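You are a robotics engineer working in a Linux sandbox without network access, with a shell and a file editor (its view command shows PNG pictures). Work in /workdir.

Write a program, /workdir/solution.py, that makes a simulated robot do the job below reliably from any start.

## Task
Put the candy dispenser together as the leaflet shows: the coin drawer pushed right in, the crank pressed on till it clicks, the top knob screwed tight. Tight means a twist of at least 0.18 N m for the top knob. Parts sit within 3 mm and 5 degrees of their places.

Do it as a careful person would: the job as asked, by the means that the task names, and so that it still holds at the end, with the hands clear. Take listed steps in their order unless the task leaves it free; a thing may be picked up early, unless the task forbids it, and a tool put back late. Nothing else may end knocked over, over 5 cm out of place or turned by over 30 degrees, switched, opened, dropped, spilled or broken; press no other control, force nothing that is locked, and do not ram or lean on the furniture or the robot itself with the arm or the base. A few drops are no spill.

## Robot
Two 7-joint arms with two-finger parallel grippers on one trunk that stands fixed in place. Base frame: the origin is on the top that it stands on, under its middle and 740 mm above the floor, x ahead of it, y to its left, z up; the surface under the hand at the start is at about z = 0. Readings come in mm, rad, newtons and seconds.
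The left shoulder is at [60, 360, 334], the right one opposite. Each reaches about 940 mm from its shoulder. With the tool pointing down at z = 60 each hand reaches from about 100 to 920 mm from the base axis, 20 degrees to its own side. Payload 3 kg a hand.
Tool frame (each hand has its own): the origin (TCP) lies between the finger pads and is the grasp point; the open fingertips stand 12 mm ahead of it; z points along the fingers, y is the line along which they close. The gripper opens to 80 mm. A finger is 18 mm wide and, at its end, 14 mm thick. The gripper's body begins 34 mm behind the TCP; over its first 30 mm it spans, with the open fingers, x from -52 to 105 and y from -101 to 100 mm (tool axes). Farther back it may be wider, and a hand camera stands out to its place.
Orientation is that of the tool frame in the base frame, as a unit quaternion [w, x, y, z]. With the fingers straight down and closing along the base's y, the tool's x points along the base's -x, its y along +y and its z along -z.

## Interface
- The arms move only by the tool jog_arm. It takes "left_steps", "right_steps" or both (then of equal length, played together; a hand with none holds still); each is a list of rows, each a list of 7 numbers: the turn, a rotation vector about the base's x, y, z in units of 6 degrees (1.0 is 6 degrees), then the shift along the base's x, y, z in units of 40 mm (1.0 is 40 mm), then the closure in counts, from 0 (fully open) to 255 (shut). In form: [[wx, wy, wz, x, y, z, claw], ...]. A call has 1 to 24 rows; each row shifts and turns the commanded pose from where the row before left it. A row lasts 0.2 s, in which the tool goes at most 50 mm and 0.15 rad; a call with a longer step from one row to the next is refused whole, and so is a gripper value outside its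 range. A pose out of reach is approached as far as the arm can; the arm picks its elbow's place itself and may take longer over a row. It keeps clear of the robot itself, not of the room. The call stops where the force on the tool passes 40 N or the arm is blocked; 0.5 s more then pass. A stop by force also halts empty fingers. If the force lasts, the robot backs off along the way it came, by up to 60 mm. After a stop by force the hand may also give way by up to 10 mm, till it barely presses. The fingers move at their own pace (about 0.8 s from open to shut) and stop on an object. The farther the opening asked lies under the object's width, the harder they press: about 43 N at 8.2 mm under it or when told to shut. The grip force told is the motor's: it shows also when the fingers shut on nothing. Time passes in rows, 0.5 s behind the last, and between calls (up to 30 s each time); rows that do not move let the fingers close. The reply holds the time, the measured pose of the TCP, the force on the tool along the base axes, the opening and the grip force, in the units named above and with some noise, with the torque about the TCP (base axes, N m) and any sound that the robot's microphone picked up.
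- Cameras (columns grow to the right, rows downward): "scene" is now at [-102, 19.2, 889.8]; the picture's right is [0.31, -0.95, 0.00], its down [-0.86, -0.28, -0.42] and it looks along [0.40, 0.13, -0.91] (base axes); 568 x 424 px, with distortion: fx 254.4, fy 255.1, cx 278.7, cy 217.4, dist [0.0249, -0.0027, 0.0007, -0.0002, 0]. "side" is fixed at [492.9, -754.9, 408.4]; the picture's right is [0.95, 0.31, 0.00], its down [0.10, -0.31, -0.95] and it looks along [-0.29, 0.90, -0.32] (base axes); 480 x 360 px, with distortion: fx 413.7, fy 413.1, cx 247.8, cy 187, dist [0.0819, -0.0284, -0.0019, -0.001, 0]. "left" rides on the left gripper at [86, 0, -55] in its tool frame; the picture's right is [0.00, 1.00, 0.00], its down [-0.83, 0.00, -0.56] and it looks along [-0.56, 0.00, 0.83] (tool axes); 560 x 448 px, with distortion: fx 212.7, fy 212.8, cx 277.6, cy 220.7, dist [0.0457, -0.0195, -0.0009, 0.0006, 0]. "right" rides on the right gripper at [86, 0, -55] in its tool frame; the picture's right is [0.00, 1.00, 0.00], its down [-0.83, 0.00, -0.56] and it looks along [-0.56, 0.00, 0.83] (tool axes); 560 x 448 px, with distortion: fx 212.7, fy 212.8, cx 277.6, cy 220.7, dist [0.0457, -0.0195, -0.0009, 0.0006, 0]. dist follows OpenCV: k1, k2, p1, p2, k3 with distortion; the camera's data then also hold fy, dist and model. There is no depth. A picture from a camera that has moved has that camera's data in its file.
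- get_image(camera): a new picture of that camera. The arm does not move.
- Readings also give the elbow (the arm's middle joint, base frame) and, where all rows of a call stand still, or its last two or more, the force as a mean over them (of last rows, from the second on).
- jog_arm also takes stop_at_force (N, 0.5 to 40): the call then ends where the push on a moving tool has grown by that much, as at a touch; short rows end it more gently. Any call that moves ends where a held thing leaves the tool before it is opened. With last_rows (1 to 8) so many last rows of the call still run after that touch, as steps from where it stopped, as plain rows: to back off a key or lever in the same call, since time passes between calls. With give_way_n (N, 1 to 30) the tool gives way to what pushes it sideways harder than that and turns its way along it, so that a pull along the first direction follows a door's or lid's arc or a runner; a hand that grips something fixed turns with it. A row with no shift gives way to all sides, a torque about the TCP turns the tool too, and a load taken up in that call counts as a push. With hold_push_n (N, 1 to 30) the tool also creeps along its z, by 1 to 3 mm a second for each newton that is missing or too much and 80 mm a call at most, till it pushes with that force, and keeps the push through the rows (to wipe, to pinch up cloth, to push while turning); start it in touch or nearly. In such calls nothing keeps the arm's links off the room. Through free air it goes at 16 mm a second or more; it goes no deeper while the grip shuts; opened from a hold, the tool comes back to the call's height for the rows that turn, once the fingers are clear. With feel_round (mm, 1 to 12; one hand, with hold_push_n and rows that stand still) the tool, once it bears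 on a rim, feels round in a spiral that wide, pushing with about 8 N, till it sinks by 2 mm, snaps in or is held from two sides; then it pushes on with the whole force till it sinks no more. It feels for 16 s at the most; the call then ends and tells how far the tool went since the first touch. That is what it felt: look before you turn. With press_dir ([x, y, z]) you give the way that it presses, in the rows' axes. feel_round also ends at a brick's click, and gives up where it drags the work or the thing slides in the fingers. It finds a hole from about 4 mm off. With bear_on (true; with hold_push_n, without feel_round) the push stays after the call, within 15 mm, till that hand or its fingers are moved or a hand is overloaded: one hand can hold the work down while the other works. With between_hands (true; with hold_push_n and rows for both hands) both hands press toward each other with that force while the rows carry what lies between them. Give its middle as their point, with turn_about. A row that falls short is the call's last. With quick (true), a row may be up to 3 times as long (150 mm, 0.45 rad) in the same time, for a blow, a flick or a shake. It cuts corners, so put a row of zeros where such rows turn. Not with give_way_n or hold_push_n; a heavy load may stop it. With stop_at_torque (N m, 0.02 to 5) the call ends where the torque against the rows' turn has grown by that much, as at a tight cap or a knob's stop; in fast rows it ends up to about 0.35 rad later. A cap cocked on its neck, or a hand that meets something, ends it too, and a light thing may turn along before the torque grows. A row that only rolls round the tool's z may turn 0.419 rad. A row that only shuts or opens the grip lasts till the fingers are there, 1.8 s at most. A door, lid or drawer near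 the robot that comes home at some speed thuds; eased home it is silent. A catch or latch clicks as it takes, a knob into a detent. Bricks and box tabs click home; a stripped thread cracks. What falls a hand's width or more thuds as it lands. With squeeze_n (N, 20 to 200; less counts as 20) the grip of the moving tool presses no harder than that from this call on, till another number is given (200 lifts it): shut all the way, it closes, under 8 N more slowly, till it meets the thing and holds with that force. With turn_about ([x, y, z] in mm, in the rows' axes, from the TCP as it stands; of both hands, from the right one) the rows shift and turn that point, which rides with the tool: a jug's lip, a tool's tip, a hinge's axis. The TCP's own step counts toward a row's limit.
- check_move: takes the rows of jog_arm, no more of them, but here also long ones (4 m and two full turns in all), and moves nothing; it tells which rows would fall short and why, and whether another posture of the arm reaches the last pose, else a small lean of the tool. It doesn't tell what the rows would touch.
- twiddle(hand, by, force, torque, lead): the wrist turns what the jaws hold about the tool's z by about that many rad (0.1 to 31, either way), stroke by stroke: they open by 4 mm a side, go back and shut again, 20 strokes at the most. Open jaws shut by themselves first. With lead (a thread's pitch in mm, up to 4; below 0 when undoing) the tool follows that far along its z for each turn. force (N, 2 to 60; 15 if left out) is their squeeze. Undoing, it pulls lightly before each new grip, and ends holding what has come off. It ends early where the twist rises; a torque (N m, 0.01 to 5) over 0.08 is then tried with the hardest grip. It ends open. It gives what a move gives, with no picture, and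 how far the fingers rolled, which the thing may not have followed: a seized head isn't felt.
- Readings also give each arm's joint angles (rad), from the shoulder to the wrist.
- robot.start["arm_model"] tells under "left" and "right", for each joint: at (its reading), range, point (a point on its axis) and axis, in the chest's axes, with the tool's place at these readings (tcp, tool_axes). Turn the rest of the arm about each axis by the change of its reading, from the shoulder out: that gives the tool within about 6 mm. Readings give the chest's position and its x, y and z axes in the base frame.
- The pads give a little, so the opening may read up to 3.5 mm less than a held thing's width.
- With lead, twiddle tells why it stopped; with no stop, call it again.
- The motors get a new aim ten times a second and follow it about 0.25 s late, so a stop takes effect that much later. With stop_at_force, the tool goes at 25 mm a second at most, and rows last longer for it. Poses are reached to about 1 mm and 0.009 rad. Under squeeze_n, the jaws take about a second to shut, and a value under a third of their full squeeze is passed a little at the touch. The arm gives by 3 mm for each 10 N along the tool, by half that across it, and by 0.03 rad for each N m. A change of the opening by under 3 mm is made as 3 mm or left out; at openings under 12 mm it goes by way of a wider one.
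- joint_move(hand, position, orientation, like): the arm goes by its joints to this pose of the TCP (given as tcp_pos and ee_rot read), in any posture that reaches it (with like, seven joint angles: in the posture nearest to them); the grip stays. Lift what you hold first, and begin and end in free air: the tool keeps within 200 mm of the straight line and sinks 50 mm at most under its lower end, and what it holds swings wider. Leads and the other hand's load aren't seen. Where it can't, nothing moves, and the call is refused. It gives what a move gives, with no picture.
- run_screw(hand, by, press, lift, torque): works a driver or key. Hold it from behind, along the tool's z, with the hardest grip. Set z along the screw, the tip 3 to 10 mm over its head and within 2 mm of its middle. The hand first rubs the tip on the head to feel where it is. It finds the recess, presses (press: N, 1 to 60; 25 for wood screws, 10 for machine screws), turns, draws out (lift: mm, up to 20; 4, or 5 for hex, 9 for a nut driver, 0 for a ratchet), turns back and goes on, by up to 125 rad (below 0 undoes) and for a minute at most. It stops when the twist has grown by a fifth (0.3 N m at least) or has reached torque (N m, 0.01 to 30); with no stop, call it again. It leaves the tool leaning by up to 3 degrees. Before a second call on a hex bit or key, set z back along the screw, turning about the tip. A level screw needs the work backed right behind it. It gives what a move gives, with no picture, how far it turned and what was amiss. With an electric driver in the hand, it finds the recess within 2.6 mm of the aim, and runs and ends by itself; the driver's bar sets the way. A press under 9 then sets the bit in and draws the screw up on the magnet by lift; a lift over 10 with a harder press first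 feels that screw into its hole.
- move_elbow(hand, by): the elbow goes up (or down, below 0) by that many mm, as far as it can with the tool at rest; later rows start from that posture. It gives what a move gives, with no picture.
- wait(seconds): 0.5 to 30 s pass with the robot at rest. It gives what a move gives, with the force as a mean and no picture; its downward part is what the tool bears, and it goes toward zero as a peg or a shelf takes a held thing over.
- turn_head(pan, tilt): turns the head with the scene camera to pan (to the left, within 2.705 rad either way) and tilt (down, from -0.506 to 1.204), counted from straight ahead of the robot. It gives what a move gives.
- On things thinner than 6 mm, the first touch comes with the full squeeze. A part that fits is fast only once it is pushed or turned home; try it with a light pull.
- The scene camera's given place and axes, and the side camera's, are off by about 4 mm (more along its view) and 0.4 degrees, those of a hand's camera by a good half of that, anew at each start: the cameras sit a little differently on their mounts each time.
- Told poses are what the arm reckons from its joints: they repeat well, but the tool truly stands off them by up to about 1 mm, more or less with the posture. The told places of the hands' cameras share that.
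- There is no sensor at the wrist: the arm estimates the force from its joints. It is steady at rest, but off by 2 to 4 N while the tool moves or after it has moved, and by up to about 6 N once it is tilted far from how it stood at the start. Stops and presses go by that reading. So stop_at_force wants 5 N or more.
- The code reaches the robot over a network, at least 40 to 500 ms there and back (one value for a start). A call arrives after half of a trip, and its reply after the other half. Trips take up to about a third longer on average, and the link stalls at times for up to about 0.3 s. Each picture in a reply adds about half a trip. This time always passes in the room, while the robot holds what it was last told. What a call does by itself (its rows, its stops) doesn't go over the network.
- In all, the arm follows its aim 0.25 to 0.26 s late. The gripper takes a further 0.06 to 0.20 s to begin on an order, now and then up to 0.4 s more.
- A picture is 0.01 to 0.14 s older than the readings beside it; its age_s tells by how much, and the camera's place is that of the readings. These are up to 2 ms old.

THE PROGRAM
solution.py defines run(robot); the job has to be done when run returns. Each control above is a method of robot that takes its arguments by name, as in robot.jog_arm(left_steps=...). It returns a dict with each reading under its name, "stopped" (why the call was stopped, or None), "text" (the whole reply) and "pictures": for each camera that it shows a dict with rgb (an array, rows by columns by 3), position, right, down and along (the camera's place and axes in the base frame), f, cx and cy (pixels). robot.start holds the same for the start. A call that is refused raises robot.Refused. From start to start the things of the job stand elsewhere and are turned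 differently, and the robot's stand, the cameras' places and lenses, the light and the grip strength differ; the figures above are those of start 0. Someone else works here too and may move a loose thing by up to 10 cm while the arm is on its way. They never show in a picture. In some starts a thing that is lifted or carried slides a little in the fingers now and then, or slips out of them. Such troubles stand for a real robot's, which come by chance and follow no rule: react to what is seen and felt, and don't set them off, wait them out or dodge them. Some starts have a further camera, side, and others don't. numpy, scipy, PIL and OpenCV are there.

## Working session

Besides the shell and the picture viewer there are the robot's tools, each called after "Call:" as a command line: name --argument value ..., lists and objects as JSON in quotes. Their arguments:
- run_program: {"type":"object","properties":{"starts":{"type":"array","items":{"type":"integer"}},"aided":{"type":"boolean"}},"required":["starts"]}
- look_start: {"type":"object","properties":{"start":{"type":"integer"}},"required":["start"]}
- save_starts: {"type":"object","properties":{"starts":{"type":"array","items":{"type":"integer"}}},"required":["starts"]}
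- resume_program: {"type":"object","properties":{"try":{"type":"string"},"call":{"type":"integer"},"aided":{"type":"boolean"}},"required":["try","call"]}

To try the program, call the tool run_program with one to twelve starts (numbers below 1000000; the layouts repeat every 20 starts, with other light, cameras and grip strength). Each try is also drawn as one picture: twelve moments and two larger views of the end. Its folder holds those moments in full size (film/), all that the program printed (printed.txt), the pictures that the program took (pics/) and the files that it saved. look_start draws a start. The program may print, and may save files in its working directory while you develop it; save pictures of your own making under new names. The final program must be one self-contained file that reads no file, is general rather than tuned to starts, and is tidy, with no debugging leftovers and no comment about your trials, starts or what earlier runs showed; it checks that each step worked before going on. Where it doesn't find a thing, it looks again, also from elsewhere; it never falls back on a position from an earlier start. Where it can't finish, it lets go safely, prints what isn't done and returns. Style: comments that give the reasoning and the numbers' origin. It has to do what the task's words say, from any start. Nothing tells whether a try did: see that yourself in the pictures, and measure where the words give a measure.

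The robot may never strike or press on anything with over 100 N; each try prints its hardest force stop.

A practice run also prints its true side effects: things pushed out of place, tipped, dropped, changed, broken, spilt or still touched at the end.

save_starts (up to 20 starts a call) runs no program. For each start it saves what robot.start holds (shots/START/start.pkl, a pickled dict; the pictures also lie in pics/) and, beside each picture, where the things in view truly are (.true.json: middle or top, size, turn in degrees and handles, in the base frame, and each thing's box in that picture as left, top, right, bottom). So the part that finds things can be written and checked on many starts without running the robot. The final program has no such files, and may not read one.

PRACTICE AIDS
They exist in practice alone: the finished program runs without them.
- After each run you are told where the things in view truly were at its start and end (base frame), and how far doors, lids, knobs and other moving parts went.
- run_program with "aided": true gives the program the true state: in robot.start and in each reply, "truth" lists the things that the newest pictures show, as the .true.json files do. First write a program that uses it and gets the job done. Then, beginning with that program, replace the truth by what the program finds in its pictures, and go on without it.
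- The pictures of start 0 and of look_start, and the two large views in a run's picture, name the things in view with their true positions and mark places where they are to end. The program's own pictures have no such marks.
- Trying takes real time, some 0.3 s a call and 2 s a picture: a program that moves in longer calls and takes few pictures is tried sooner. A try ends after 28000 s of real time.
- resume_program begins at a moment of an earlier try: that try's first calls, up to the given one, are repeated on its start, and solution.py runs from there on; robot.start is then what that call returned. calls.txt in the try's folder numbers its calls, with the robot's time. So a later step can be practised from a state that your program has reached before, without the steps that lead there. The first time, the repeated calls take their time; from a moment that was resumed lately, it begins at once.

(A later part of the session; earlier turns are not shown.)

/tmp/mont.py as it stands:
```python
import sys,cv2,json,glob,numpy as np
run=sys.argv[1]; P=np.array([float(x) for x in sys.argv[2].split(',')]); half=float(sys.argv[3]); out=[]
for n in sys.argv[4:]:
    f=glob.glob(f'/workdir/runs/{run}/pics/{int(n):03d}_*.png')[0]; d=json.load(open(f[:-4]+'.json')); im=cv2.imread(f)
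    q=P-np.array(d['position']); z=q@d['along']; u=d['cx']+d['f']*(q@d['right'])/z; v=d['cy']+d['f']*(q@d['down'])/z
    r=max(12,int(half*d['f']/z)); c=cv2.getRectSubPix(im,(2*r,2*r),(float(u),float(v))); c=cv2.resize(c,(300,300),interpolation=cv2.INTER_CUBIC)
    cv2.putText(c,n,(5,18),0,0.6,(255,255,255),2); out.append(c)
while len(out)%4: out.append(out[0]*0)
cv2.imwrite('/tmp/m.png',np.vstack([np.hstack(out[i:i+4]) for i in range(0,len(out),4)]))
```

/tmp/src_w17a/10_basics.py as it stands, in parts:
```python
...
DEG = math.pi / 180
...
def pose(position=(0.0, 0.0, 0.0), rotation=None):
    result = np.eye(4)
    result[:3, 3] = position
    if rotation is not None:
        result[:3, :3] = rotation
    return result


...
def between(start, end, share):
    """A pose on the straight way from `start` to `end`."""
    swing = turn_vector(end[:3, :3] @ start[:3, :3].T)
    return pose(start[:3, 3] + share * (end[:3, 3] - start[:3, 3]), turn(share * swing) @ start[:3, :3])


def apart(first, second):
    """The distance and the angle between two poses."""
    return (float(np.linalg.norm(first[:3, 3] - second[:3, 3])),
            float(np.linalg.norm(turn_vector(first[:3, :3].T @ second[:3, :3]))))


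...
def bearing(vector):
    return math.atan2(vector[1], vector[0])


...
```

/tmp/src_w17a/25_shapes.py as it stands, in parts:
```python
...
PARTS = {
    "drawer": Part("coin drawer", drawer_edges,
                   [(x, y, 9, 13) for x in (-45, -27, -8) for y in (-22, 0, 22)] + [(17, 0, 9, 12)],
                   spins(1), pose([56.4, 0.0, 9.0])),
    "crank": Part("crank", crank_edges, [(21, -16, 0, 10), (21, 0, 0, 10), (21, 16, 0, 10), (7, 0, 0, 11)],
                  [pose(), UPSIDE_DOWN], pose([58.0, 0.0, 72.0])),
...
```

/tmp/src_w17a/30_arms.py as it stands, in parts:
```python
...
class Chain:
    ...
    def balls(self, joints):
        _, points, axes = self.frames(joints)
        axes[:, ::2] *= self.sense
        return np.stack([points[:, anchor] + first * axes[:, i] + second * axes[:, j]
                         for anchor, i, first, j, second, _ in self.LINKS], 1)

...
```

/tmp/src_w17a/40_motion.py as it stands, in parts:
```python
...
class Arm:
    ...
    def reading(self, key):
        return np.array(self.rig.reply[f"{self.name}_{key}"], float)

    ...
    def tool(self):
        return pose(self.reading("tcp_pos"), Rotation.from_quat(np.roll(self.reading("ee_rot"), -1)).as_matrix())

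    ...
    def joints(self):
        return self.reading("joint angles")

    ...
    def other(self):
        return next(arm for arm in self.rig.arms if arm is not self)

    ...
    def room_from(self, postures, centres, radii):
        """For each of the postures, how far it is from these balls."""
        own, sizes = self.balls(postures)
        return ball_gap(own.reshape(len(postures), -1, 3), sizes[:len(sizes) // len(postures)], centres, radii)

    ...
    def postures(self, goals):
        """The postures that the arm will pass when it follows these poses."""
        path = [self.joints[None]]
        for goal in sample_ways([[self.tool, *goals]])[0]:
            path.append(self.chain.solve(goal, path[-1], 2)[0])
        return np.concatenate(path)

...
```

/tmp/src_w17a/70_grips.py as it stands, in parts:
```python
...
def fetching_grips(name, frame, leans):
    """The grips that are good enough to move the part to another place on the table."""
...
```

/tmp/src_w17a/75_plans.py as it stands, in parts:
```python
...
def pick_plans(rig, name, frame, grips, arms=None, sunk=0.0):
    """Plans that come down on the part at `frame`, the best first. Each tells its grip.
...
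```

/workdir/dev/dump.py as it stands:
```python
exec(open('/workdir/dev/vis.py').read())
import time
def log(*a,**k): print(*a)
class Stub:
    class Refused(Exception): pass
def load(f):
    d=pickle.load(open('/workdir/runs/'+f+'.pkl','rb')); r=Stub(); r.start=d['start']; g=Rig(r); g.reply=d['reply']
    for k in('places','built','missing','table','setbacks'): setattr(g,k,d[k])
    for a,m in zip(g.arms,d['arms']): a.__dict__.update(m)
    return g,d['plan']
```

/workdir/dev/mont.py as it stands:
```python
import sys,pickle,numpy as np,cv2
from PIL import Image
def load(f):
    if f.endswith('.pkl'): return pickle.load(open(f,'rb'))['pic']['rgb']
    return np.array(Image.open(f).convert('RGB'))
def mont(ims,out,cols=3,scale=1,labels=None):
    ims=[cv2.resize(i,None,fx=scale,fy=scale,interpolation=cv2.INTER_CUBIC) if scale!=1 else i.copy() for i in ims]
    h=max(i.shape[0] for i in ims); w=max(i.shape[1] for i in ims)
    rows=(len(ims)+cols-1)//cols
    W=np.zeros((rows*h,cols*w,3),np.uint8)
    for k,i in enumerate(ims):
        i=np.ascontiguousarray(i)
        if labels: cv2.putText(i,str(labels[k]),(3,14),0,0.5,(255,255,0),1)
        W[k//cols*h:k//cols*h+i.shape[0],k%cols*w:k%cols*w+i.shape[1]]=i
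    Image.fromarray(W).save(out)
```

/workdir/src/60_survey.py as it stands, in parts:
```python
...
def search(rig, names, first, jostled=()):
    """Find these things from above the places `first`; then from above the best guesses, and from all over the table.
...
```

```bash
cd /workdir && cat dev/log.py; grep -v "^call\|^ *[0-9]* jog" runs/090_start207/log.txt | cut -c1-260 | head -120
```

```text
import pickle,time
np.set_printoptions(precision=1,suppress=True,linewidth=200)
NAMES={'candy dispenser base':'base','coin drawer':'drawer','dispenser crank':'crank','dispensing wheel':'wheel','guard plate':'guard','globe gasket':'gasket','dispenser globe':'globe','top ring':'ring','dispenser dome':'dome','top knob':'knob','leaflet':'leaflet'}
MID=dict(base=[3,0,134],drawer=[-14,0,11],crank=[14,0,0],wheel=[0,0,11],guard=[0,0,9],gasket=[0,0,4.7],globe=[0,0,52.5],ring=[0,0,5.5],dome=[0,0,14],knob=[0,0,13],leaflet=[0,0,133])
_S=dict(T={},n=0,rig=None,t0=time.process_time(),stamp={})
def log(*a,at=None,dump=None):
    g=_S['rig']
    if dump is not None:
        _S['d']=_S.get('d',0)+1; a=a+('[d%02d]'%_S['d'],)
        pickle.dump(dict(reply={k:v for k,v in g.reply.items() if k not in('pictures',)},start={k:v for k,v in g.robot.start.items() if k!='pictures'},places=g.places,built=g.built,missing=g.missing,table=g.table,setbacks=g.setbacks,
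          arms=[{k:getattr(m,k) for k in('holds','held','width','came_from','way_back','barred','mount','claw')} for m in g.arms],plan=(dump.arm.name,dump.way,dump.path) if dump!=1 else None),open('d%02d.pkl'%_S['d'],'wb'))
    s=' '.join('%.2f'%x if isinstance(x,(float,np.floating)) else str(x) for x in a)
    if at and at[1] is not None and at[0] in _S['T']:
        n,F=at; t=_S['T'][n]; d=np.array(t['centre'])-carry(F,MID[n])
        s+=' | true-est %s'%d
        if n in('base','drawer','crank','wheel','guard'): s+=' yaw %.0f'%(wrap(t['yaw']*DEG-(90*DEG if n in('base','drawer','crank') else 0)-bearing(F[:3,1])+90*DEG,(120 if n in('wheel','guard') else 180 if n=='crank' else 360)*DEG)/DEG)
        if _S['stamp'][n]!=_S['n']: s+=' (old)'
    s='%4.0f/%3.0f v%d '%(g.reply.get('clock',0) if g else 0,time.process_time()-_S['t0'],_S['n'])+s
    open('log.txt','a').write(s+'\n')
    if a[0] in ('SETBACK','END','AFTER','TRUTH'): print(s[:150],flush=True)
def _take(r):
    for t in r.get('truth',[]): _S['T'][NAMES[t['name']]]=t; _S['stamp'][NAMES[t['name']]]=_S['n']
_init=Rig.__init__
def _i(s,robot): _init(s,robot); _S['rig']=s; _take(robot.start)
Rig.__init__=_i
def _picture(s,cam):
    r=s.robot.get_image(camera=cam); _S['n']+=1; _take(r); return r['pictures'][cam]
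Rig.picture=_picture
_call=Rig.call
def _c(s,name,**k):
    try: _call(s,name,**k)
    finally:
        with open('full.txt','a') as f:
            h=k.get('hand') or ('left' if 'left_steps' in k else 'right'); r=s.reply
            rows=k.get(h+'_steps'); o={a:b for a,b in k.items() if not a.endswith('_steps') and a not in('like','orientation','position','hand')}
            f.write('%.1f v%d %s %s %s %s | pos %s F %s M %s gap %s | %s\n'%(r.get('clock',0),_S['n'],name,h,'' if rows is None else '%d rows d=%s claw %.0f'%(len(rows),np.sum(rows,0)[3:6]*40,rows[-1][6]),o or '',r.get(h+'_tcp_pos'),r.get(h+'_wrist_force'),r.get(h+'_moment'),r.get(h+'_finger_gap'),r.get('stopped') or ''))
        if s.reply.get('truth'): _take(s.reply)
        for l in s.reply['text'].split('\n'):
            if l.startswith('heard') or 'felt' in l or ('stopped' in l and 'as much as was asked' not in l and 'twist' not in l): log('   >',l[:200])
Rig.call=_c
_look=Arm.look
def _l(s):
    v=_look(s); g=s.rig
    pickle.dump(dict(arm=s.name,rgb=v.rgb,f=v.focal[0],fy=v.focal[1],cx=v.centre[0],cy=v.centre[1],dist=v.dist,camera=v.camera,tool=v.tool,gap=v.gap,holds=s.holds,held=s.held,places=dict(g.places),built=list(g.built),T={k:t for k,t in _S['T'].items() if _S['stamp'][k]==_S['n']},other=s.other.balls(),table=g.table),open('v%03d.pkl'%_S['n'],'wb'))
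    return v
Arm.look=_l
_cf=Arm.can_follow
def _can(s,goals):
    rb=s.rig.robot; poses=[s.tool,*goals]
    rows=[s.row(e[:3,3]-b[:3,3],turn_vector(e[:3,:3]@b[:3,:3].T)) for b,e in zip(poses,poses[1:])]
    t=rb.check_move(**{f"{s.name}_steps":rows})['text']; ok="would fall short" not in t
    if not ok: log('   > check',s.name,goals[-1][:3,3],'head %.0f lean %.0f'%(bearing(goals[-1][:3,0])/DEG,math.asin(goals[-1][2,0])/DEG),s.joints,t.replace('\n',' ')[:330])
    return ok
Arm.can_follow=_can
   0/  0 v0 STEP looking over the table
  23/  4 v4 find base 0.84 | true-est [-2. -1.  0.] yaw -14
  23/ 13 v4 find leaflet 0.79 | true-est [6. 3. 0.]
  23/ 14 v4 find dome 0.91 | true-est [3. 2. 0.]
  23/ 15 v4 find guard 0.90 | true-est [ 1. -2.  0.] yaw -1
  23/ 16 v4 find wheel 0.81 | true-est [6. 0. 0.] yaw -1
  23/ 16 v4 find gasket 0.79 | true-est [ 1.  -2.   0.3]
  23/ 19 v4 find drawer 0.83 | true-est [-0.8 -1.6 -0. ] yaw -3
  23/ 19 v4 find ring 0.92 | true-est [1.  0.  0.5]
  23/ 19 v4 find globe 0.67 | true-est [1.  3.  0.5]
  23/ 20 v4 find knob 0.94 | true-est [ 3. -2.  0.]
  23/ 25 v4 find crank 0.90 | true-est [ 2.3 -3.3 -0. ] yaw 3
  23/ 26 v4 front [np.float64(1.0), None, np.float64(1.0), np.float64(0.00022071619520882746)]
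  23/ 26 v4 STEP placing the base
  23/ 26 v4 here inf
  23/ 47 v4 station [ 360. -150.] 30 [] 0.30 inf
  23/ 47 v4 station [ 310. -125.] 120 [] 0.20 inf
  23/ 57 v4 station [ 235. -125.] -45 [] 0.40 4.60
  62/ 58 v5 base 0.88 385 | true-est [-0.1  0.4  0.5] yaw 0
  79/ 58 v5    > stopped in row 13 (left hand): the force on the tool passed its limit at 41 N (the readings are from after the stop); the commanded pose is now the measured one
  79/ 58 v5 SETBACK the left hand did not get where it was sent [d01]
  93/ 59 v6 find base 0.94 | true-est [ 0. -3.  0.] yaw -50
  93/ 60 v6 find wheel 0.90 | true-est [3. 0. 0.] yaw -1
  93/ 60 v6 find gasket 0.81 | true-est [ 1.  -2.   0.3]
  93/ 63 v6 find drawer 0.81 | true-est [ 2.2  1.4 -0. ] yaw -3
  93/ 63 v6 find ring 0.41 | true-est [7.  0.  0.5]
  93/ 64 v6 find globe 0.06 | true-est [ 4.  18.   0.5]
  93/ 64 v6 find knob 0.91 | true-est [ 3. -2.  0.]
  93/ 69 v6 find crank 0.80 | true-est [ 2.3 -3.3 -0. ] yaw 3
  93/ 69 v6 front [None, None, None, None]
 107/ 70 v7 front [np.float64(1.0), None, None, None]
 111/ 71 v8 front [np.float64(1.0), None, None, np.float64(0.0)]
 111/ 71 v8 here inf
 111/100 v8 station [ 235. -125.] -45 [] 0.10 4.20
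 147/100 v9 base 0.95 387 | true-est [-0.1  1.   0.9] yaw 0
 177/101 v10 find base 0.89 | true-est [ 1. -2.  0.] yaw -45
 177/103 v10 find wheel 0.91 | true-est [6. 0. 0.] yaw -1
 177/103 v10 find gasket 0.82 | true-est [ 1.  -2.   0.3]
 177/105 v10 find drawer 0.82 | true-est [ 2.2  1.4 -0. ] yaw -3
 177/105 v10 find ring 0.45 | true-est [4.  6.  0.5]
 177/105 v10 find globe 0.08 | true-est [ 4.  18.   0.5]
 177/105 v10 find knob 0.91 | true-est [3. 1. 0.]
 177/109 v10 find crank 0.81 | true-est [ 2.3 -3.3 -0. ] yaw 3
 177/109 v10 front [None, None, None, None]
 189/110 v11 front [None, None, None, np.float64(0.0)]
 189/116 v11 here 4.05
 189/116 v11 STEP putting on the coin drawer
 207/122 v11 take drawer right lean -14 cost 2.39
 209/122 v12 find drawer 0.89 | true-est [-2.8 -0.6 -0. ] yaw -3
 209/122 v12 find globe 0.01 | true-est [371.  -44.    0.5]
 212/123 v13 lying drawer 0.05 161 | true-est [ 60.7 -32.7  -0. ] yaw 2
 212/123 v13 find drawer 0.56 | true-est [ 0. -7.  0.] yaw -9
 212/123 v13 find globe 0.00 | true-est [ 227.  -170.     0.5]
 212/123 v13 SETBACK the coin drawer has been moved [d02]
 226/124 v14 find dome 0.91 | true-est [3. 2. 0.]
 226/125 v14 find wheel 0.84 | true-est [3. 3. 0.] yaw -1
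 226/127 v14 find drawer 0.90 | true-est [-0.8  3.4 -0. ] yaw 1
 226/127 v14 find globe 0.61 | true-est [1.  3.  0.5]
 236/128 v14    > check right [230.3 132.3  16.9] head -10 lean 45 [ 0.7 -0.1  0.8  2.2 -0.8  1.2 -1.1] right hand would fall short: row 3, 4 (row 3: the arm would meet the other arm; short by 229.0 mm and 0.0 rad; another posture of the arm reaches the last p
 236/128 v14 barred right [230.3 132.3  16.9] [ 0.6 -0.1  0.8  2.2 -0.8  1.2 -1.1] [d03]
 238/128 v14    > check right [230.3 132.3  16.9] head -10 lean 45 [ 1.2 -0.   0.2  2.2 -0.8  1.2 -1.1] right hand would fall short: row 3, 4 (row 3: the arm would meet the other arm; short by 232.0 mm and 0.0 rad; another posture of the arm reaches the last p
 238/128 v14 barred right [230.3 132.3  16.9] [ 1.2 -0.   0.2  2.2 -0.8  1.2 -1.1] [d04]
 238/128 v14 SETBACK no arm can get there [d05]
 248/129 v15 find dome 0.90 | true-est [3. 2. 0.]
 248/130 v15 find wheel 0.84 | true-est [3. 3. 0.] yaw -1
 248/132 v15 find drawer 0.86 | true-est [-0.8  3.4 -0. ] yaw 1
 248/133 v15 find globe 0.81 | true-est [-2.   3.   0.5]
 296/178 v19 hollow False [np.float32(0.15891875), np.float32(0.17165852), np.float32(0.073490605), np.float32(0.08604482)]
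 296/178 v19 hollow False [np.float32(0.15205938), np.float32(0.13355139), np.float32(0.078621596), np.float32(0.059142675)]
 296/178 v19 hollow True [np.float32(0.16642751), np.float32(0.13970777), np.float32(0.07610833), np.float32(0.06035203)]
 296/178 v19 hollow True [np.float32(0.16615699), np.float32(0.1384543), np.float32(0.078247495), np.float32(0.06209617)]
 296/178 v19 hollow False [np.float32(0.15205938), np.float32(0.13351773), np.float32(0.07824878), np.float32(0.059142675)]
 296/178 v19 hollow False [np.float32(0.15205938), np.float32(0.1322087), np.float32(0.078208245), np.float32(0.059142675)]
 296/178 v19 hollow False [np.float32(0.15204245), np.float32(0.13336836), np.float32(0.07800904), np.float32(0.058977988)]
 296/178 v19 hollow False [np.float32(0.15181564), np.float32(0.13368204), np.float32(0.08023487), np.float32(0.058905)]
 296/178 v19 hollow False [np.float32(0.15140454), np.float32(0.13078058), np.float32(0.07740592), np.float32(0.05892745)]
 296/178 v19 hollow False [np.float32(0.15201083), np.float32(0.13404766), np.float32(0.08021282), np.float32(0.05876471)]
 296/178 v19 hollow False [np.float32(0.15140454), np.float32(0.13095906), np.float32(0.07619452), np.float32(0.05902267)]
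 296/178 v19 hollow False [np.float32(0.152009), np.float32(0.13440545), np.float32(0.08033386), np.float32(0.05938746)]
 296/178 v19 hollow False [np.float32(0.15247893), np.float32(0.13275468), np.float32(0.07846246), np.float32(0.059383143)]
 296/178 v19 hollow False [np.float32(0.15151936), np.float32(0.13095906), np.float32(0.07765001), np.float32(0.05902267)]
 296/178 v19 hollow False [np.float32(0.15140454), np.float32(0.13115849), np.float32(0.07765001), np.float32(0.0590006)]
 296/178 v19 hollow False [np.float32(0.15214713), np.float32(0.13357058), np.float32(0.08033386), np.float32(0.05893811)]
 296/178 v19 hollow False [np.float32(0.15247893), np.float32(0.13275166), np.float32(0.07846246), np.float32(0.059383143)]
 296/178 v19 hollow False [np.float32(0.151106), np.float32(0.13100459), np.float32(0.07534922), np.float32(0.058779977)]
 296/178 v19 hollow False [np.float32(0.15122432), np.float32(0.13459942), np.float32(0.08202028), np.float32(0.058940854)]
 296/178 v19 hollow False [np.float32(0.15290502), np.float32(0.13290575), np.float32(0.07148165), np.float32(0.057988156)]
 296/178 v19 hollow False [np.float32(0.15152143), np.float32(0.13880122), np.float32(0.0825982), np.float32(0.05930497)]
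 296/178 v19 fallen drawer 4 0.65 [(0.69, 0), (0.68, 180), (0.68, 0), (0.67, 180), (0.67, 0)]
 296/178 v19 lies drawer 0 0 | true-est [ 0.8  0.3 -0. ] yaw 1
 336/179 v19    > check right [228.7 135.2  16.9] head -10 lean 45 [ 1.5 -0.  -0.   2.2 -0.8  1.2 -1.1] right hand would fall short: row 3, 4 (row 3: the arm would meet the other arm; short by 237.0 mm and 0.0 rad; another posture of the arm reaches the last p
 336/179 v19 barred right [228.7 135.2  16.9] [ 1.6 -0.  -0.1  2.2 -0.8  1.2 -1.1] [d06]
 336/179 v19 SETBACK no arm can get there [d07]
 366/182 v24 find dome 0.93 | true-est [0. 2. 0.]
 366/184 v24 find wheel 0.72 | true-est [3. 0. 0.] yaw -1
 366/186 v24 find drawer 0.86 | true-est [-0.8  3.4 -0. ] yaw 1
 366/187 v24 find globe 0.82 | true-est [1.  3.  0.5]
 414/240 v28 hollow False [np.float32(0.09486221), np.float32(0.101338506), np.float32(0.15524054), np.float32(0.082221664)]
 414/240 v28 hollow True [np.float32(0.1150866), np.float32(0.10753742), np.float32(0.09356816), np.float32(0.06595854)]
 414/240 v28 hollow True [np.float32(0.1184062), np.float32(0.10677614), np.float32(0.09328757), np.float32(0.06617113)]
 414/240 v28 hollow False [np.float32(0.10673925), np.float32(0.09998043), np.float32(0.09277912), np.float32(0.07401795)]
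 414/240 v28 hollow False [np.float32(0.106891744), np.float32(0.100261286), np.float32(0.09088956), np.float32(0.0739868)]
 414/240 v28 hollow False [np.float32(0.106055595), np.float32(0.09932801), np.float32(0.0903797), np.float32(0.07365056)]
 414/240 v28 hollow False [np.float32(0.107652895), np.float32(0.10028956), np.float32(0.092626765), np.float32(0.0716924)]
 414/240 v28 hollow False [np.float32(0.109237775), np.float32(0.10078715), np.float32(0.09244594), np.float32(0.06871073)]
 414/240 v28 hollow False [np.float32(0.1076526), np.float32(0.0982323), np.float32(0.09176171), np.float32(0.07217721)]
 414/240 v28 hollow False [np.float32(0.10599072), np.float32(0.097794056), np.float32(0.090316325), np.float32(0.07422056)]
 414/240 v28 hollow False [np.float32(0.10784532), np.float32(0.100301474), np.float32(0.09177451), np.float32(0.07165849)]
 414/240 v28 hollow False [np.float32(0.107647896), np.float32(0.09991554), np.float32(0.091746494), np.float32(0.07220757)]
 414/240 v28 hollow False [np.float32(0.10939084), np.float32(0.10130129), np.float32(0.092559285), np.float32(0.071963295)]
 414/240 v28 hollow False [np.float32(0.107685514), np.float32(0.10024082), np.float32(0.09345176), np.float32(0.07220757)]
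 414/240 v28 hollow False [np.float32(0.11111387), np.float32(0.10389028), np.float32(0.09070493), np.float32(0.068740554)]
 414/240 v28 hollow False [np.float32(0.111802), np.float32(0.104754195), np.float32(0.09081875), np.float32(0.068129234)]
 414/240 v28 hollow False [np.float32(0.10835616), np.float32(0.10082614), np.float32(0.09265905), np.float32(0.07186556)]
 414/240 v28 hollow False [np.float32(0.10008763), np.float32(0.09967008), np.float32(0.08774916), np.float32(0.07586847)]
 414/240 v28 hollow False [np.float32(0.096626624), np.float32(0.09852951), np.float32(0.08501047), np.float32(0.076620676)]
 414/240 v28 hollow False [np.float32(0.11092363), np.float32(0.10864181), np.float32(0.0920386), np.float32(0.068915054)]
 414/240 v28 hollow False [np.float32(0.09335882), np.float32(0.08973946), np.float32(0.07433362), np.float32(0.07442314)]
 414/240 v28 fallen drawer 4 0.48 [(0.66, 180), (0.65, 180), (0.64, 0), (0.63, 0), (0.62, 0), (0.61, 0)]
 414/240 v28 lies drawer 0 0 | true-est [ 0.7  0.  -0. ] yaw -1
```

```bash
cd /workdir && grep -v "hollow\| find " runs/090_start207/log.txt | cut -c1-330 | sed -n 28,80p
```

```text
 238/128 v14 SETBACK no arm can get there [d05]
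 296/178 v19 fallen drawer 4 0.65 [(0.69, 0), (0.68, 180), (0.68, 0), (0.67, 180), (0.67, 0)]
 296/178 v19 lies drawer 0 0 | true-est [ 0.8  0.3 -0. ] yaw 1
 336/179 v19    > check right [228.7 135.2  16.9] head -10 lean 45 [ 1.5 -0.  -0.   2.2 -0.8  1.2 -1.1] right hand would fall short: row 3, 4 (row 3: the arm would meet the other arm; short by 237.0 mm and 0.0 rad; another posture of the arm reaches the last pose)
 336/179 v19 barred right [228.7 135.2  16.9] [ 1.6 -0.  -0.1  2.2 -0.8  1.2 -1.1] [d06]
 336/179 v19 SETBACK no arm can get there [d07]
 414/240 v28 fallen drawer 4 0.48 [(0.66, 180), (0.65, 180), (0.64, 0), (0.63, 0), (0.62, 0), (0.61, 0)]
 414/240 v28 lies drawer 0 0 | true-est [ 0.7  0.  -0. ] yaw -1
 452/247 v28 take drawer right lean 0 cost 2.48
 457/248 v30 lying drawer 0.80 158 | true-est [ 0.7 -0.1 -0. ] yaw 0
 478/248 v30 laid drawer 0 lean 0 short 0.86 | true-est [ 2. -1.  1.] yaw 0
 488/248 v30 take drawer right lean 45 cost 2.16
 492/249 v32 lying drawer 0.62 142 | true-est [ 0.9  0.8 -0. ] yaw 0
 508/250 v33 base 0.61 553 | true-est [ 3.1 -1.   0.3] yaw -1
 513/250 v34 base 0.58 241 | true-est [ 2.  -1.3 -1.3] yaw -1
 519/250 v35 doorstep 0.32 [ 1.1 -0.4  0. ] | true-est [ 1.2 -1.5 -0. ] yaw -0
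 519/250 v35 base 0.47 175 | true-est [ 2.1 -0.9 -0.6] yaw -0
 535/250 v36 base 0.67 204 | true-est [ 1.  -0.5 -0.5] yaw -1
 535/250 v36 deep 31.65 0.60 10.14 | true-est [ 1.6 -1.9  0. ] yaw -0
 547/250 v37 base 0.46 234 | true-est [ 0.7 -0.2  0.4] yaw -1
 547/250 v37 deep 0.00 0.48 10.14 | true-est [ 1.7 -1.4  0.2] yaw 0
 552/250 v37 STEP pushing the drawer home
 556/251 v38 base 0.72 553 | true-est [ 2.3 -1.8  0.2] yaw -1
 561/251 v39 base 0.55 215 | true-est [ 0.8 -0.8 -0.8] yaw -1
 569/251 v40 base 0.41 284 | true-est [ 0.3 -1.5 -2.7] yaw -1
 569/251 v40 out 0.11 [ 2.2 -5.   0.1] | true-est [ 1.1 -1.9  0. ] yaw -1
 573/251 v40 STEP putting on the crank
 583/258 v40 take crank right lean 30 cost 3.41
 588/259 v42 lying crank 0.72 60 | true-est [ 0.8 -0.1 -0. ] yaw 1
 614/259 v42 laid crank 11 lean 30 short 0.91 | true-est [ 0.   0.3 -0. ] yaw 1
 623/262 v42 take crank right lean 52 cost 1.46
 627/262 v44 lying crank 0.73 60 | true-est [-0.2  0.8 -0. ] yaw -2
 640/263 v44    > heard: thud
 640/263 v44    > stopped (right hand): the held thing left the tool; the commanded pose is now the measured one
 640/263 v44 SETBACK it slipped out of the fingers [d08]
 696/307 v50 fallen crank 4 0.65 [(0.66, 10), (0.65, 10), (0.64, 10), (0.63, 10), (0.62, 10), (0.61, 10)]
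 696/307 v50 lies crank 11 101 | true-est [ 1.  -0.1 -0. ] yaw -5
 729/316 v50 take crank left lean 15 cost 2.78
 731/317 v51 SETBACK the globe has been moved [d09]
 786/354 v56 fallen crank 4 0.65 [(0.66, 15), (0.66, 10), (0.65, 15), (0.65, 10), (0.64, 15), (0.64, 10)]
 786/354 v56 lies crank 11 101 | true-est [ 0.1 -0.3 -0. ] yaw -5
 819/363 v56 take crank left lean 51 cost 2.73
 824/364 v58 lying crank 0.67 61 | true-est [ 1.  -0.6 -0. ] yaw -0
 850/364 v58 laid crank 11 lean 51 short 1.08 | true-est [ 1.   0.7 -0. ] yaw 0
 863/366 v58 take crank right lean 52 cost 1.58
 867/367 v60 lying crank 0.76 61 | true-est [ 0.7 -2.4 -0. ] yaw -1
 882/368 v61 base 0.70 554 | true-est [ 2.1 -2.2  0.1] yaw -1
 886/368 v62 base 0.48 347 | true-est [ 0.5 -1.4 -0.7] yaw -1
 892/369 v62 holder left lean -25 0.21
 904/369 v63 base 0.49 348 | true-est [ 0.8 -0.7 -0.6] yaw -0
 904/369 v63 in hand crank 45.50 (0.6, 58, array([0. , 0. , 0.3]), array([-0. ,  0.1,  0. ])) (0.65, 56, array([-2.2, -0. ,  2.5]), array([-0.1, -8. ,  0. ])) | true-est [ 0.4 -1.2 -1.4] yaw -1
 915/369 v63 on pin 0.79 | true-est [ 1.3 -1.7 -0.4] yaw 0
 917/369 v63    > heard: snap
```

```bash
cd /workdir && cat dev/vis.py | head -60; cat > /tmp/t1.py <<'E'
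exec(open('/workdir/dev/dump.py').read())
np.set_printoptions(precision=2,suppress=True,linewidth=200)
for f in ['090_start207/d03','090_start207/d04','090_start207/d06','090_start207/d10','090_start207/d11','090_start207/d12']:
    g,plan=load(f)
    if plan is None: print(f,'no plan'); continue
    name,way,path=plan
    arm=[a for a in g.arms if a.name==name][0]; o=arm.other
    print(f,name,'other joints',o.joints,'tool',o.tool[:3,3],'elbow',o.reading('elbow'))
    print('  room',[round(float(x)) for x in arm.room_from(path,*o.balls())])
    print('  way',[w[:3,3].round() for w in way])
E
python3 /tmp/t1.py
```

```text
import sys,glob,pickle,json; sys.path.insert(0,'/workdir/dev')
from mont import mont
for _f in sorted(glob.glob('/workdir/src/*.py')): exec(compile(open(_f).read(),_f,'exec'))
np.set_printoptions(precision=2,suppress=True,linewidth=200)
def draw(view,shape,frame,size=None,scale=4,hide=True,flip=True,extra=()):
    e=shape(carry(inverse(frame),view.eye),frame[2,:3]).placed(frame)
    if hide: e=e.only(~view.hidden(e.point))
    px=view.pixels(e.point); px=px[view.inside(px)]
    if len(px)==0: px=np.array([view.centre])
    c=(px.min(0)+px.max(0))/2; r=max((px.max(0)-px.min(0)).max()/2*1.2,20)
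    S=size or int(2*r*scale); s=S/(2*r)
    M=np.array([[s,0,S/2-s*c[0]],[0,s,S/2-s*c[1]]])
    im=cv2.warpAffine(view.rgb,M,(S,S),flags=cv2.INTER_CUBIC)
    for p in px@M[:,:2].T+M[:,2]: cv2.circle(im,(int(p[0]*16),int(p[1]*16)),16,(0,255,255),-1,cv2.LINE_AA,4)
    return im[::-1,::-1].copy() if flip else im
def told(pic): return pose(pic['position'],Rotation.from_matrix(np.array([pic['right'],pic['down'],pic['along']]).T).as_matrix())
def LV(f):
    d=pickle.load(open(f if f.endswith('.pkl') else f+'.pkl','rb')); return View(d,d['camera'],d['tool'],d['gap'])
def plane(v,o,a,b,ar,br,s,grid=None):
    u=np.arange(ar[0],ar[1],s); w=np.arange(br[1],br[0],-s)
    P=np.asarray(o,float)+u[None,:,None]*np.asarray(a,float)+w[:,None,None]*np.asarray(b,float)
    m=v.pixels(P).astype(np.float32)
    im=cv2.remap(v.rgb,m[...,0],m[...,1],cv2.INTER_CUBIC)
    im=(255*(im/255.)**0.6).astype(np.uint8)
    if grid:
        ov=im.copy()
        for g in np.arange(np.ceil(ar[0]/grid)*grid,ar[1],grid):
            X=int(round((g-ar[0])/s)); cv2.line(ov,(X,0),(X,im.shape[0]),(0,255,255),1)
        for g in np.arange(np.ceil(br[0]/grid)*grid,br[1],grid):
            Y=int(round((br[1]-g)/s)); cv2.line(ov,(0,Y),(im.shape[1],Y),(0,255,255),1)
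        im=cv2.addWeighted(im,0.75,ov,0.25,0)
        for g in np.arange(np.ceil(ar[0]/grid/2)*grid*2,ar[1],grid*2): cv2.putText(im,'%g'%g,(int((g-ar[0])/s)-8,im.shape[0]-4),0,0.35,(255,255,0),1)
        for g in np.arange(np.ceil(br[0]/grid/2)*grid*2,br[1],grid*2): cv2.putText(im,'%g'%g,(0,int((br[1]-g)/s)+4),0,0.35,(255,255,0),1)
    return im
def side(v,c,ar,br,s,grid=5):
    d=np.asarray(c,float)-v.eye; a=level(bearing(d)-math.pi/2); return plane(v,c,a,UP,ar,br,s,grid)
def zoom(v,c,r,S=400):
    px=v.pixels(np.asarray(c,float)); k=S/(2*r*v.focal[0]/((np.asarray(c)-v.eye)@v.camera[:3,2]))
    M=np.array([[-k,0,S/2+k*px[0]],[0,-k,S/2+k*px[1]]]); im=cv2.warpAffine(v.rgb,M,(S,S),flags=cv2.INTER_CUBIC); return (255*(im/255.)**0.7).astype(np.uint8)
def log(*a,at=None):
    if VERB: print('   ',*['%.2f'%x if isinstance(x,(float,np.floating)) else x for x in a],flush=True)
import os; VERB=os.environ.get('V')
090_start207/d03 right other joints [-0.81 -0.62 -0.05  2.31 -0.04  1.46  0.02] tool [289.4 639.8 470.1] elbow [-23.9 278.  639. ]
  room [41, 41, 41, 41, 41, 41, 33, 33, 45, 43, 52, 48, 51, 62]
  way [array([230., 132., 341.]), array([230., 132., 341.]), array([230., 132.,  82.]), array([230., 132.,  17.])]
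090_start207/d04 right other joints [-0.81 -0.62 -0.05  2.31 -0.04  1.46  0.02] tool [289.8 639.6 470.1] elbow [-23.9 278.  639. ]
  room [41, 41, 41, 41, 41, 41, 33, 33, 45, 43, 52, 54, 57, 66]
  way [array([230., 132., 341.]), array([230., 132., 341.]), array([230., 132.,  82.]), array([230., 132.,  17.])]
090_start207/d06 right other joints [-0.81 -0.62 -0.05  2.31 -0.03  1.46  0.02] tool [289.7 639.8 470. ] elbow [-24.  277.9 639. ]
  room [38, 38, 38, 38, 38, 38, 29, 30, 43, 42, 51, 58, 60, 69]
  way [array([229., 135., 341.]), array([229., 135., 341.]), array([229., 135.,  82.]), array([229., 135.,  17.])]
090_start207/d10 left other joints [-0.81 -0.62 -0.06  2.31 -0.03  1.45  0.03] tool [ 290.2 -640.1  469.9] elbow [ -25.  -278.2  639. ]
  room [28, 28, 28, 28, 28, 28, 28, 34, 35, 40, 45, 38, 41, 51, 66]
  way [array([  72., -129.,  351.]), array([  72., -129.,  351.]), array([  72., -129.,   90.]), array([  72., -129.,   25.])]
090_start207/d11 left other joints [-0.81 -0.62 -0.06  2.31 -0.03  1.45  0.03] tool [ 290.2 -640.   469.9] elbow [ -25.  -278.2  639. ]
  room [28, 28, 28, 28, 28, 28, 28, 34, 36, 41, 45, 40, 43, 52, 67]
  way [array([  72., -129.,  351.]), array([  72., -129.,  351.]), array([  72., -129.,   90.]), array([  72., -129.,   25.])]
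090_start207/d12 no plan
```

```bash
cd /workdir && grep "check" runs/090_start207/log.txt | cut -c1-330 | sed -n 4,14p; grep -h "> check" runs/0[6-9]*_start*/log.txt | grep -o "row [0-9]: [a-z' ]*" | sed 's/row [0-9]: //' | sort | uniq -c; cat > /tmp/t1.py <<'E'
exec(open('/workdir/dev/dump.py').read())
np.set_printoptions(precision=2,suppress=True,linewidth=200)
import re
for lf in sorted(glob.glob('runs/0[7-9]*_start*/log.txt')):
    L=open(lf).read().split('\n')
    for i,l in enumerate(L):
        if '> check' in l and 'other arm' in l and '[d' in L[i+1]:
            d=re.search(r'\[(d\d+)\]',L[i+1]).group(1); f=lf[5:-8]+'/'+d
            try: g,plan=load(f)
            except Exception as e: print(f,e); continue
            name,way,path=plan
            arm=[a for a in g.arms if a.name==name][0]; o=arm.other
            m=re.search(r'\(row (\d): .*?short by ([\d.]+)',l); row=int(m.group(1)); short=float(m.group(2))
            poses=[arm.tool,*way]; a,b=poses[row-1],poses[row]; D=apart(a,b)[0]
            stop=between(a,b,max(1-short/max(D,1e-6),0))
            q=arm.postures([*way[:row-1],stop])[-1]
            c,r=arm.balls(q[None]); oc,orr=o.balls()
            dist=np.linalg.norm(c[:,None]-oc[None],axis=2)-r[:,None]-orr[None]
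            k=np.dstack(np.unravel_index(np.argsort(dist,None),dist.shape))[0][:3]
            print(f,name,'row',row,'stop',stop[:3,3].round(),[(int(i),int(j),round(float(dist[i,j]))) for i,j in k],c[k[0,0]].round(),oc[k[0,1]].round(),o.joints[:2])
E
python3 /tmp/t1.py
```

```text
 939/373 v63    > check left [  72.  -129.    24.7] head 146 lean 15 [ 1.1 -0.1  0.3  2.1  0.2  1.3  0.8] left hand would fall short: row 3, 4 (row 3: the arm would meet the other arm; short by 254.0 mm and 0.0 rad; another posture of the arm reaches the last pose)
 946/373 v63    > check left [  72.  -129.    24.6] head -34 lean -14 [ 1.1 -0.1  0.4  2.1  0.2  1.3 -2.4] left hand would fall short: row 3, 4 (row 3: the arm would meet the other arm; short by 163.0 mm and 0.0 rad; another posture of the arm reaches the last pose)
 969/379 v64    > check left [  75.  -129.    24.7] head 146 lean 15 [ 1.5 -0.1 -0.   2.1  0.2  1.3  0.8] left hand would fall short: row 3, 4 (row 3: the arm would meet the other arm; short by 249.0 mm and 0.0 rad; another posture of the arm reaches the last pose)
 975/380 v64    > check left [  75.  -129.    24.6] head -34 lean -14 [ 1.4 -0.1  0.1  2.1  0.2  1.3 -2.3] left hand would fall short: row 3, 4 (row 3: the arm would meet the other arm; short by 165.0 mm and 0.0 rad; another posture of the arm reaches the last pose)
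 999/382 v65    > check left [  20.4 -129.   181.9] head 180 lean 34 [ 1.1 -0.1  0.4  2.3  0.7  1.2  1.1] left hand would fall short: row 2 (row 2: the arm would meet the other arm; short by 109.0 mm and 0.0 rad; another posture of the arm reaches the last pose)
1003/383 v65    > check left [  20.4 -129.   181.9] head 180 lean 34 [ 0.4 -0.2  1.   2.2  0.8  1.3  1. ] left hand would fall short: row 2 (row 2: the arm would meet the other arm; short by 111.0 mm and 0.0 rad; another posture of the arm reaches the last pose)
1007/383 v65    > check left [  20.4 -129.   181.9] head 180 lean 34 [ 1.7 -0.1 -0.3  2.3  0.6  1.2  1.2] left hand would fall short: row 2 (row 2: the arm would meet the other arm; short by 109.0 mm and 0.0 rad; another posture of the arm reaches the last pose)
1061/396 v68    > check left [  76.9 -130.7   24.6] head -35 lean -14 [ 1.9 -0.1 -0.4  2.1  0.1  1.3 -2.3] left hand would fall short: row 3, 4 (row 3: the arm would meet the other arm; short by 171.0 mm and 0.0 rad; another posture of the arm reaches the last pose)
1104/403 v73    > check left [  17.4 -129.   181.9] head 180 lean 34 [ 0.8 -0.2  0.6  2.3  0.7  1.2  1.1] left hand would fall short: row 2 (row 2: the arm would meet the other arm; short by 106.0 mm and 0.0 rad; another posture of the arm reaches the last pose)
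1107/403 v73    > check left [  17.4 -129.   181.9] head 180 lean 34 [ 1.4 -0.1  0.1  2.3  0.7  1.2  1.1] left hand would fall short: row 2 (row 2: the arm would meet the other arm; short by 105.0 mm and 0.0 rad; another posture of the arm reaches the last pose)
1222/436 v81    > check left [  20.4 -129.   181.9] head 180 lean 34 [ 0.1 -0.5  1.2  2.2  1.   1.5  0.9] left hand would fall short: row 2 (row 2: the arm would meet the other arm; short by 109.0 mm and 0.0 rad; another posture of the arm reaches the last pose)
     20 the arm would meet the other arm
      6 the arm would meet the robot's body
090_start205/d02 right row 3 stop [100. 105.  92.] [(21, 0, 22), (19, 0, 39), (20, 0, 58)] [178. 246. 242.] [125. 328. 334.] [-1.12 -0.63]
090_start205/d03 right row 3 stop [103. 105.  93.] [(21, 0, 23), (19, 0, 24), (18, 0, 53)] [181. 246. 243.] [125. 328. 334.] [-1.12 -0.63]
090_start205/d06 right row 3 stop [138. 102. 102.] [(21, 0, 28), (20, 0, 59), (21, 1, 82)] [163. 199. 298.] [125. 328. 334.] [-1.12 -0.63]
090_start205/d07 right row 3 stop [163. 102. 109.] [(21, 0, 29), (20, 0, 58), (19, 0, 82)] [190. 209. 300.] [125. 328. 334.] [-1.12 -0.63]
090_start205/d08 right row 3 stop [188. 102. 116.] [(21, 0, 30), (20, 0, 59), (47, 0, 78)] [186. 202. 312.] [125. 328. 334.] [-1.12 -0.63]
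090_start207/d03 right row 3 stop [230. 132. 311.] [(35, 0, 35), (21, 4, 42), (28, 0, 48)] [187. 211. 367.] [112. 310. 334.] [-0.81 -0.62]
090_start207/d04 right row 3 stop [230. 132. 314.] [(35, 0, 36), (21, 4, 41), (28, 0, 48)] [187. 211. 370.] [112. 310. 334.] [-0.81 -0.62]
090_start207/d06 right row 3 stop [229. 135. 319.] [(35, 0, 35), (21, 4, 38), (28, 0, 45)] [184. 214. 375.] [112. 310. 334.] [-0.81 -0.62]
090_start207/d10 left row 3 stop [  72. -129.  344.] [(35, 3, 30), (28, 3, 31), (35, 4, 32)] [  50. -199.  421.] [  20. -318.  415.] [-0.81 -0.62]
090_start207/d11 left row 3 stop [  72. -129.  253.] [(39, 2, 36), (47, 2, 48), (44, 2, 49)] [  49. -198.  330.] [ 112. -310.  334.] [-0.81 -0.62]
090_start207/d13 left row 3 stop [  75. -129.  339.] [(35, 3, 31), (28, 3, 33), (35, 4, 37)] [  53. -199.  416.] [  20. -318.  415.] [-0.81 -0.62]
090_start207/d14 left row 3 stop [  75. -129.  255.] [(39, 2, 34), (34, 2, 47), (44, 2, 49)] [  52. -198.  332.] [ 112. -310.  334.] [-0.81 -0.62]
090_start207/d16 left row 2 stop [  20. -129.  291.] [(35, 2, 30), (28, 2, 32), (35, 3, 47)] [  65. -199.  357.] [ 112. -310.  334.] [-0.81 -0.62]
090_start207/d17 left row 2 stop [  20. -129.  293.] [(35, 2, 30), (28, 2, 32), (35, 3, 46)] [  65. -199.  359.] [ 112. -310.  334.] [-0.81 -0.62]
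090_start207/d18 left row 2 stop [  20. -129.  291.] [(35, 2, 30), (28, 2, 32), (35, 3, 47)] [  65. -199.  357.] [ 112. -310.  334.] [-0.81 -0.62]
090_start207/d19 left row 3 stop [  77. -131.  261.] [(39, 2, 34), (44, 2, 45), (34, 2, 45)] [  52. -199.  338.] [ 112. -310.  334.] [-0.81 -0.62]
090_start207/d21 left row 2 stop [  17. -129.  288.] [(35, 2, 31), (28, 2, 34), (35, 3, 47)] [  62. -199.  354.] [ 112. -311.  334.] [-0.81 -0.62]
090_start207/d22 left row 2 stop [  17. -129.  287.] [(35, 2, 31), (28, 2, 34), (35, 3, 48)] [  62. -199.  353.] [ 112. -311.  334.] [-0.81 -0.62]
090_start207/d25 left row 2 stop [  20. -129.  291.] [(35, 2, 30), (28, 2, 32), (35, 3, 47)] [  65. -199.  357.] [ 112. -311.  334.] [-0.81 -0.62]
```

```bash
cd /workdir && cat > /tmp/t2.py <<'E'
exec(open('/workdir/dev/dump.py').read())
np.set_printoptions(precision=2,suppress=True,linewidth=200)
def show(g,name):
    fr=g.places[name]
    for leans in ((0,), (-27, -14, 15, 30, 42, 51), (-32, -21, -7, 7, 22, 36, 46)):
        P=pick_plans(g,name,fr,fetching_grips(name,fr,leans))
        out=[]
        for p in P:
            c,r=p.arm.balls(p.path); room=p.arm.other.room_from(p.arm.other.parkings,c,r).max()
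            out.append((p.arm.name[0],round(p.cost,1),round(room),round(math.asin(p.way[-1][2,0])/DEG)))
        print('  ',len(P),out[:6],'best room',sorted(out,key=lambda o:-o[2])[:3])
for f,name in (('090_start207/d10','wheel'),('090_start205/d02',None)):
    g,plan=load(f)
    print(f,{k:v[:2,3].round().tolist() for k,v in g.places.items()},round(bearing(g.places['base'][:3,0])/DEG))
    if name is None: name=min((n for n in g.places if n in PARTS),key=lambda n:apart(g.places[n],plan[1][-1])[0])
    print(name)
    for a in g.arms: a.barred=[]
    show(g,name)
    g.places['base']=pose([600,0,0]); print(' without base'); show(g,name)
    g.places={k:v for k,v in g.places.items() if k in(name,'base','leaflet')}; print(' alone'); show(g,name)
print(g.arms[0].parkings)
E
python3 /tmp/t2.py
```

```text
090_start207/d10 {'base': [233.0, -124.0], 'leaflet': [591.0, -432.0], 'dome': [474.0, 246.0], 'guard': [354.0, -516.0], 'wheel': [72.0, -129.0], 'gasket': [195.0, -414.0], 'ring': [390.0, -366.0], 'globe': [363.0, 13.0], 'knob': [255.0, -294.0]} -45
wheel
   0 [] best room []
   3 [('l', np.float64(2.5), 29, 15), ('l', np.float64(2.8), 29, 15), ('l', np.float64(3.1), 29, -14)] best room [('l', np.float64(2.5), 29, 15), ('l', np.float64(2.8), 29, 15), ('l', np.float64(3.1), 29, -14)]
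   0 [] best room []
 without base
   14 [('l', 1.3, 69, 0), ('l', 1.5, 78, 0), ('l', 1.5, 80, 0), ('l', 1.6, 84, 0), ('l', 1.7, 66, 0), ('l', 1.7, 73, 0)] best room [('l', 1.6, 84, 0), ('l', 1.5, 80, 0), ('l', 1.5, 78, 0)]
   204 [('l', 0.1, 51, 42), ('l', 0.1, 63, 42), ('l', 0.1, 43, 30), ('l', 0.1, 72, 51), ('l', 0.1, 65, 51), ('l', 0.1, 45, 42)] best room [('r', 3.0, 336, 57), ('r', 2.1, 326, 51), ('r', 2.9, 309, 57)]
   212 [('l', 0.1, 73, 36), ('l', np.float64(0.1), 44, 36), ('l', 0.1, 50, 22), ('l', 0.1, 57, 46), ('l', 0.1, 63, 46), ('l', 0.1, 56, 36)] best room [('r', 3.0, 336, 57), ('r', 2.9, 309, 57), ('r', 2.6, 307, 57)]
 alone
   14 [('l', 1.3, 69, 0), ('l', 1.5, 78, 0), ('l', 1.5, 80, 0), ('l', 1.6, 84, 0), ('l', 1.7, 66, 0), ('l', 1.7, 73, 0)] best room [('l', 1.6, 84, 0), ('l', 1.5, 80, 0), ('l', 1.5, 78, 0)]
   209 [('l', 0.1, 51, 42), ('l', 0.1, 63, 42), ('l', 0.1, 43, 30), ('l', 0.1, 72, 51), ('l', 0.1, 65, 51), ('l', 0.1, 45, 42)] best room [('r', 3.1, 366, 51), ('r', 3.0, 336, 57), ('r', 2.1, 326, 51)]
   216 [('l', 0.1, 73, 36), ('l', np.float64(0.1), 44, 36), ('l', 0.1, 50, 22), ('l', 0.1, 57, 46), ('l', 0.1, 63, 46), ('l', 0.1, 56, 36)] best room [('r', 3.0, 336, 57), ('r', 2.9, 309, 57), ('r', 2.6, 307, 57)]
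090_start205/d02 {'base': [205.0, -0.0], 'leaflet': [519.0, -360.0], 'dome': [435.0, 396.0], 'guard': [285.0, -438.0], 'wheel': [93.0, 105.0], 'gasket': [324.0, -132.0], 'ring': [489.0, -39.0], 'globe': [465.0, 213.0], 'knob': [108.0, -213.0]} 15
wheel
   0 [] best room []
   44 [('r', 0.4, 24, -27), ('r', 0.4, 21, -27), ('r', np.float64(0.4), 19, -27), ('r', np.float64(0.8), 16, -27), ('r', np.float64(0.8), 27, 51), ('r', 1.0, 34, 42)] best room [('r', 1.7, 64, -14), ('r', 1.9, 62, -14), ('r', 1.7, 44, -14)]
   36 [('r', 0.5, 38, -21), ('r', 0.6, 31, -21), ('r', 0.9, 23, -21), ('r', np.float64(0.9), 25, 46), ('r', np.float64(1.0), 13, -32), ('r', np.float64(1.0), 13, -32)] best room [('r', np.float64(1.3), 40, -21), ('r', 0.5, 38, -21), ('r', np.float64(2.9), 35, -38)]
 without base
   19 [('r', 0.7, 57, 0), ('r', 0.7, 87, 0), ('r', 0.8, 58, 0), ('r', 0.9, 93, 0), ('r', 1.2, 50, 0), ('r', 1.2, 96, 0)] best room [('r', 1.2, 96, 0), ('r', 1.4, 96, 0), ('r', 1.4, 96, 0)]
   446 [('r', 0.0, 53, 51), ('r', 0.0, 75, 51), ('r', 0.1, 70, 51), ('r', 0.1, 34, 42), ('r', 0.1, 82, 42), ('r', 0.1, 52, 42)] best room [('l', 3.1, 351, 57), ('l', 2.2, 338, 51), ('l', 4.1, 330, 57)]
   441 [('r', 0.0, 55, 46), ('r', 0.0, 77, 46), ('r', 0.1, 60, 46), ('r', 0.1, 41, 46), ('r', 0.1, 101, 46), ('r', 0.1, 103, 46)] best room [('l', 3.1, 351, 57), ('l', 4.1, 330, 57), ('l', 3.0, 329, 57)]
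 alone
   19 [('r', 0.7, 57, 0), ('r', 0.7, 87, 0), ('r', 0.8, 58, 0), ('r', 0.9, 93, 0), ('r', 1.2, 50, 0), ('r', 1.2, 96, 0)] best room [('r', 1.2, 96, 0), ('r', 1.4, 96, 0), ('r', 1.4, 96, 0)]
   446 [('r', 0.0, 53, 51), ('r', 0.0, 75, 51), ('r', 0.1, 70, 51), ('r', 0.1, 34, 42), ('r', 0.1, 82, 42), ('r', 0.1, 52, 42)] best room [('l', 3.1, 351, 57), ('l', 2.2, 338, 51), ('l', 3.9, 330, 57)]
   441 [('r', 0.0, 55, 46), ('r', 0.0, 77, 46), ('r', 0.1, 60, 46), ('r', 0.1, 41, 46), ('r', 0.1, 101, 46), ('r', 0.1, 103, 46)] best room [('l', 3.1, 351, 57), ('l', 3.9, 330, 57), ('l', 3.0, 329, 57)]
[[-1.78 -0.82  0.61  2.28  0.43  1.58 -0.46]
 [-1.5  -0.71  0.44  2.3   0.28  1.51 -0.3 ]
 [-1.16 -0.64  0.2   2.3   0.12  1.46 -0.13]
 [-0.8  -0.62 -0.06  2.31 -0.04  1.46  0.03]
 [-0.45 -0.66 -0.32  2.3  -0.19  1.48  0.19]
 [-0.14 -0.75 -0.52  2.29 -0.35  1.53  0.35]
 [ 0.19 -0.92 -0.7   2.27 -0.53  1.65  0.55]
 [ 1.28  0.86 -2.49  2.28  0.47  1.6  -0.51]
 [ 1.4   0.8  -2.55  2.28  0.41  1.56 -0.43]]
```

```bash
cd /workdir && ls runs/090_start207 | head -30; ls runs/090_start207/film | head -20
```

```text
calls.txt
d01.pkl
d02.pkl
d03.pkl
d04.pkl
d05.pkl
d06.pkl
d07.pkl
d08.pkl
d09.pkl
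d10.pkl
d11.pkl
d12.pkl
d13.pkl
d14.pkl
d15.pkl
d16.pkl
d17.pkl
d18.pkl
d19.pkl
d20.pkl
d21.pkl
d22.pkl
d23.pkl
d24.pkl
d25.pkl
d26.pkl
d27.pkl
d28.pkl
d29.pkl
00_0s.png
01_60s.png
02_84s.png
03_171s.png
04_256s.png
05_349s.png
06_524s.png
07_654s.png
08_909s.png
09_1250s.png
10_1386s.png
11_1595s.png
```

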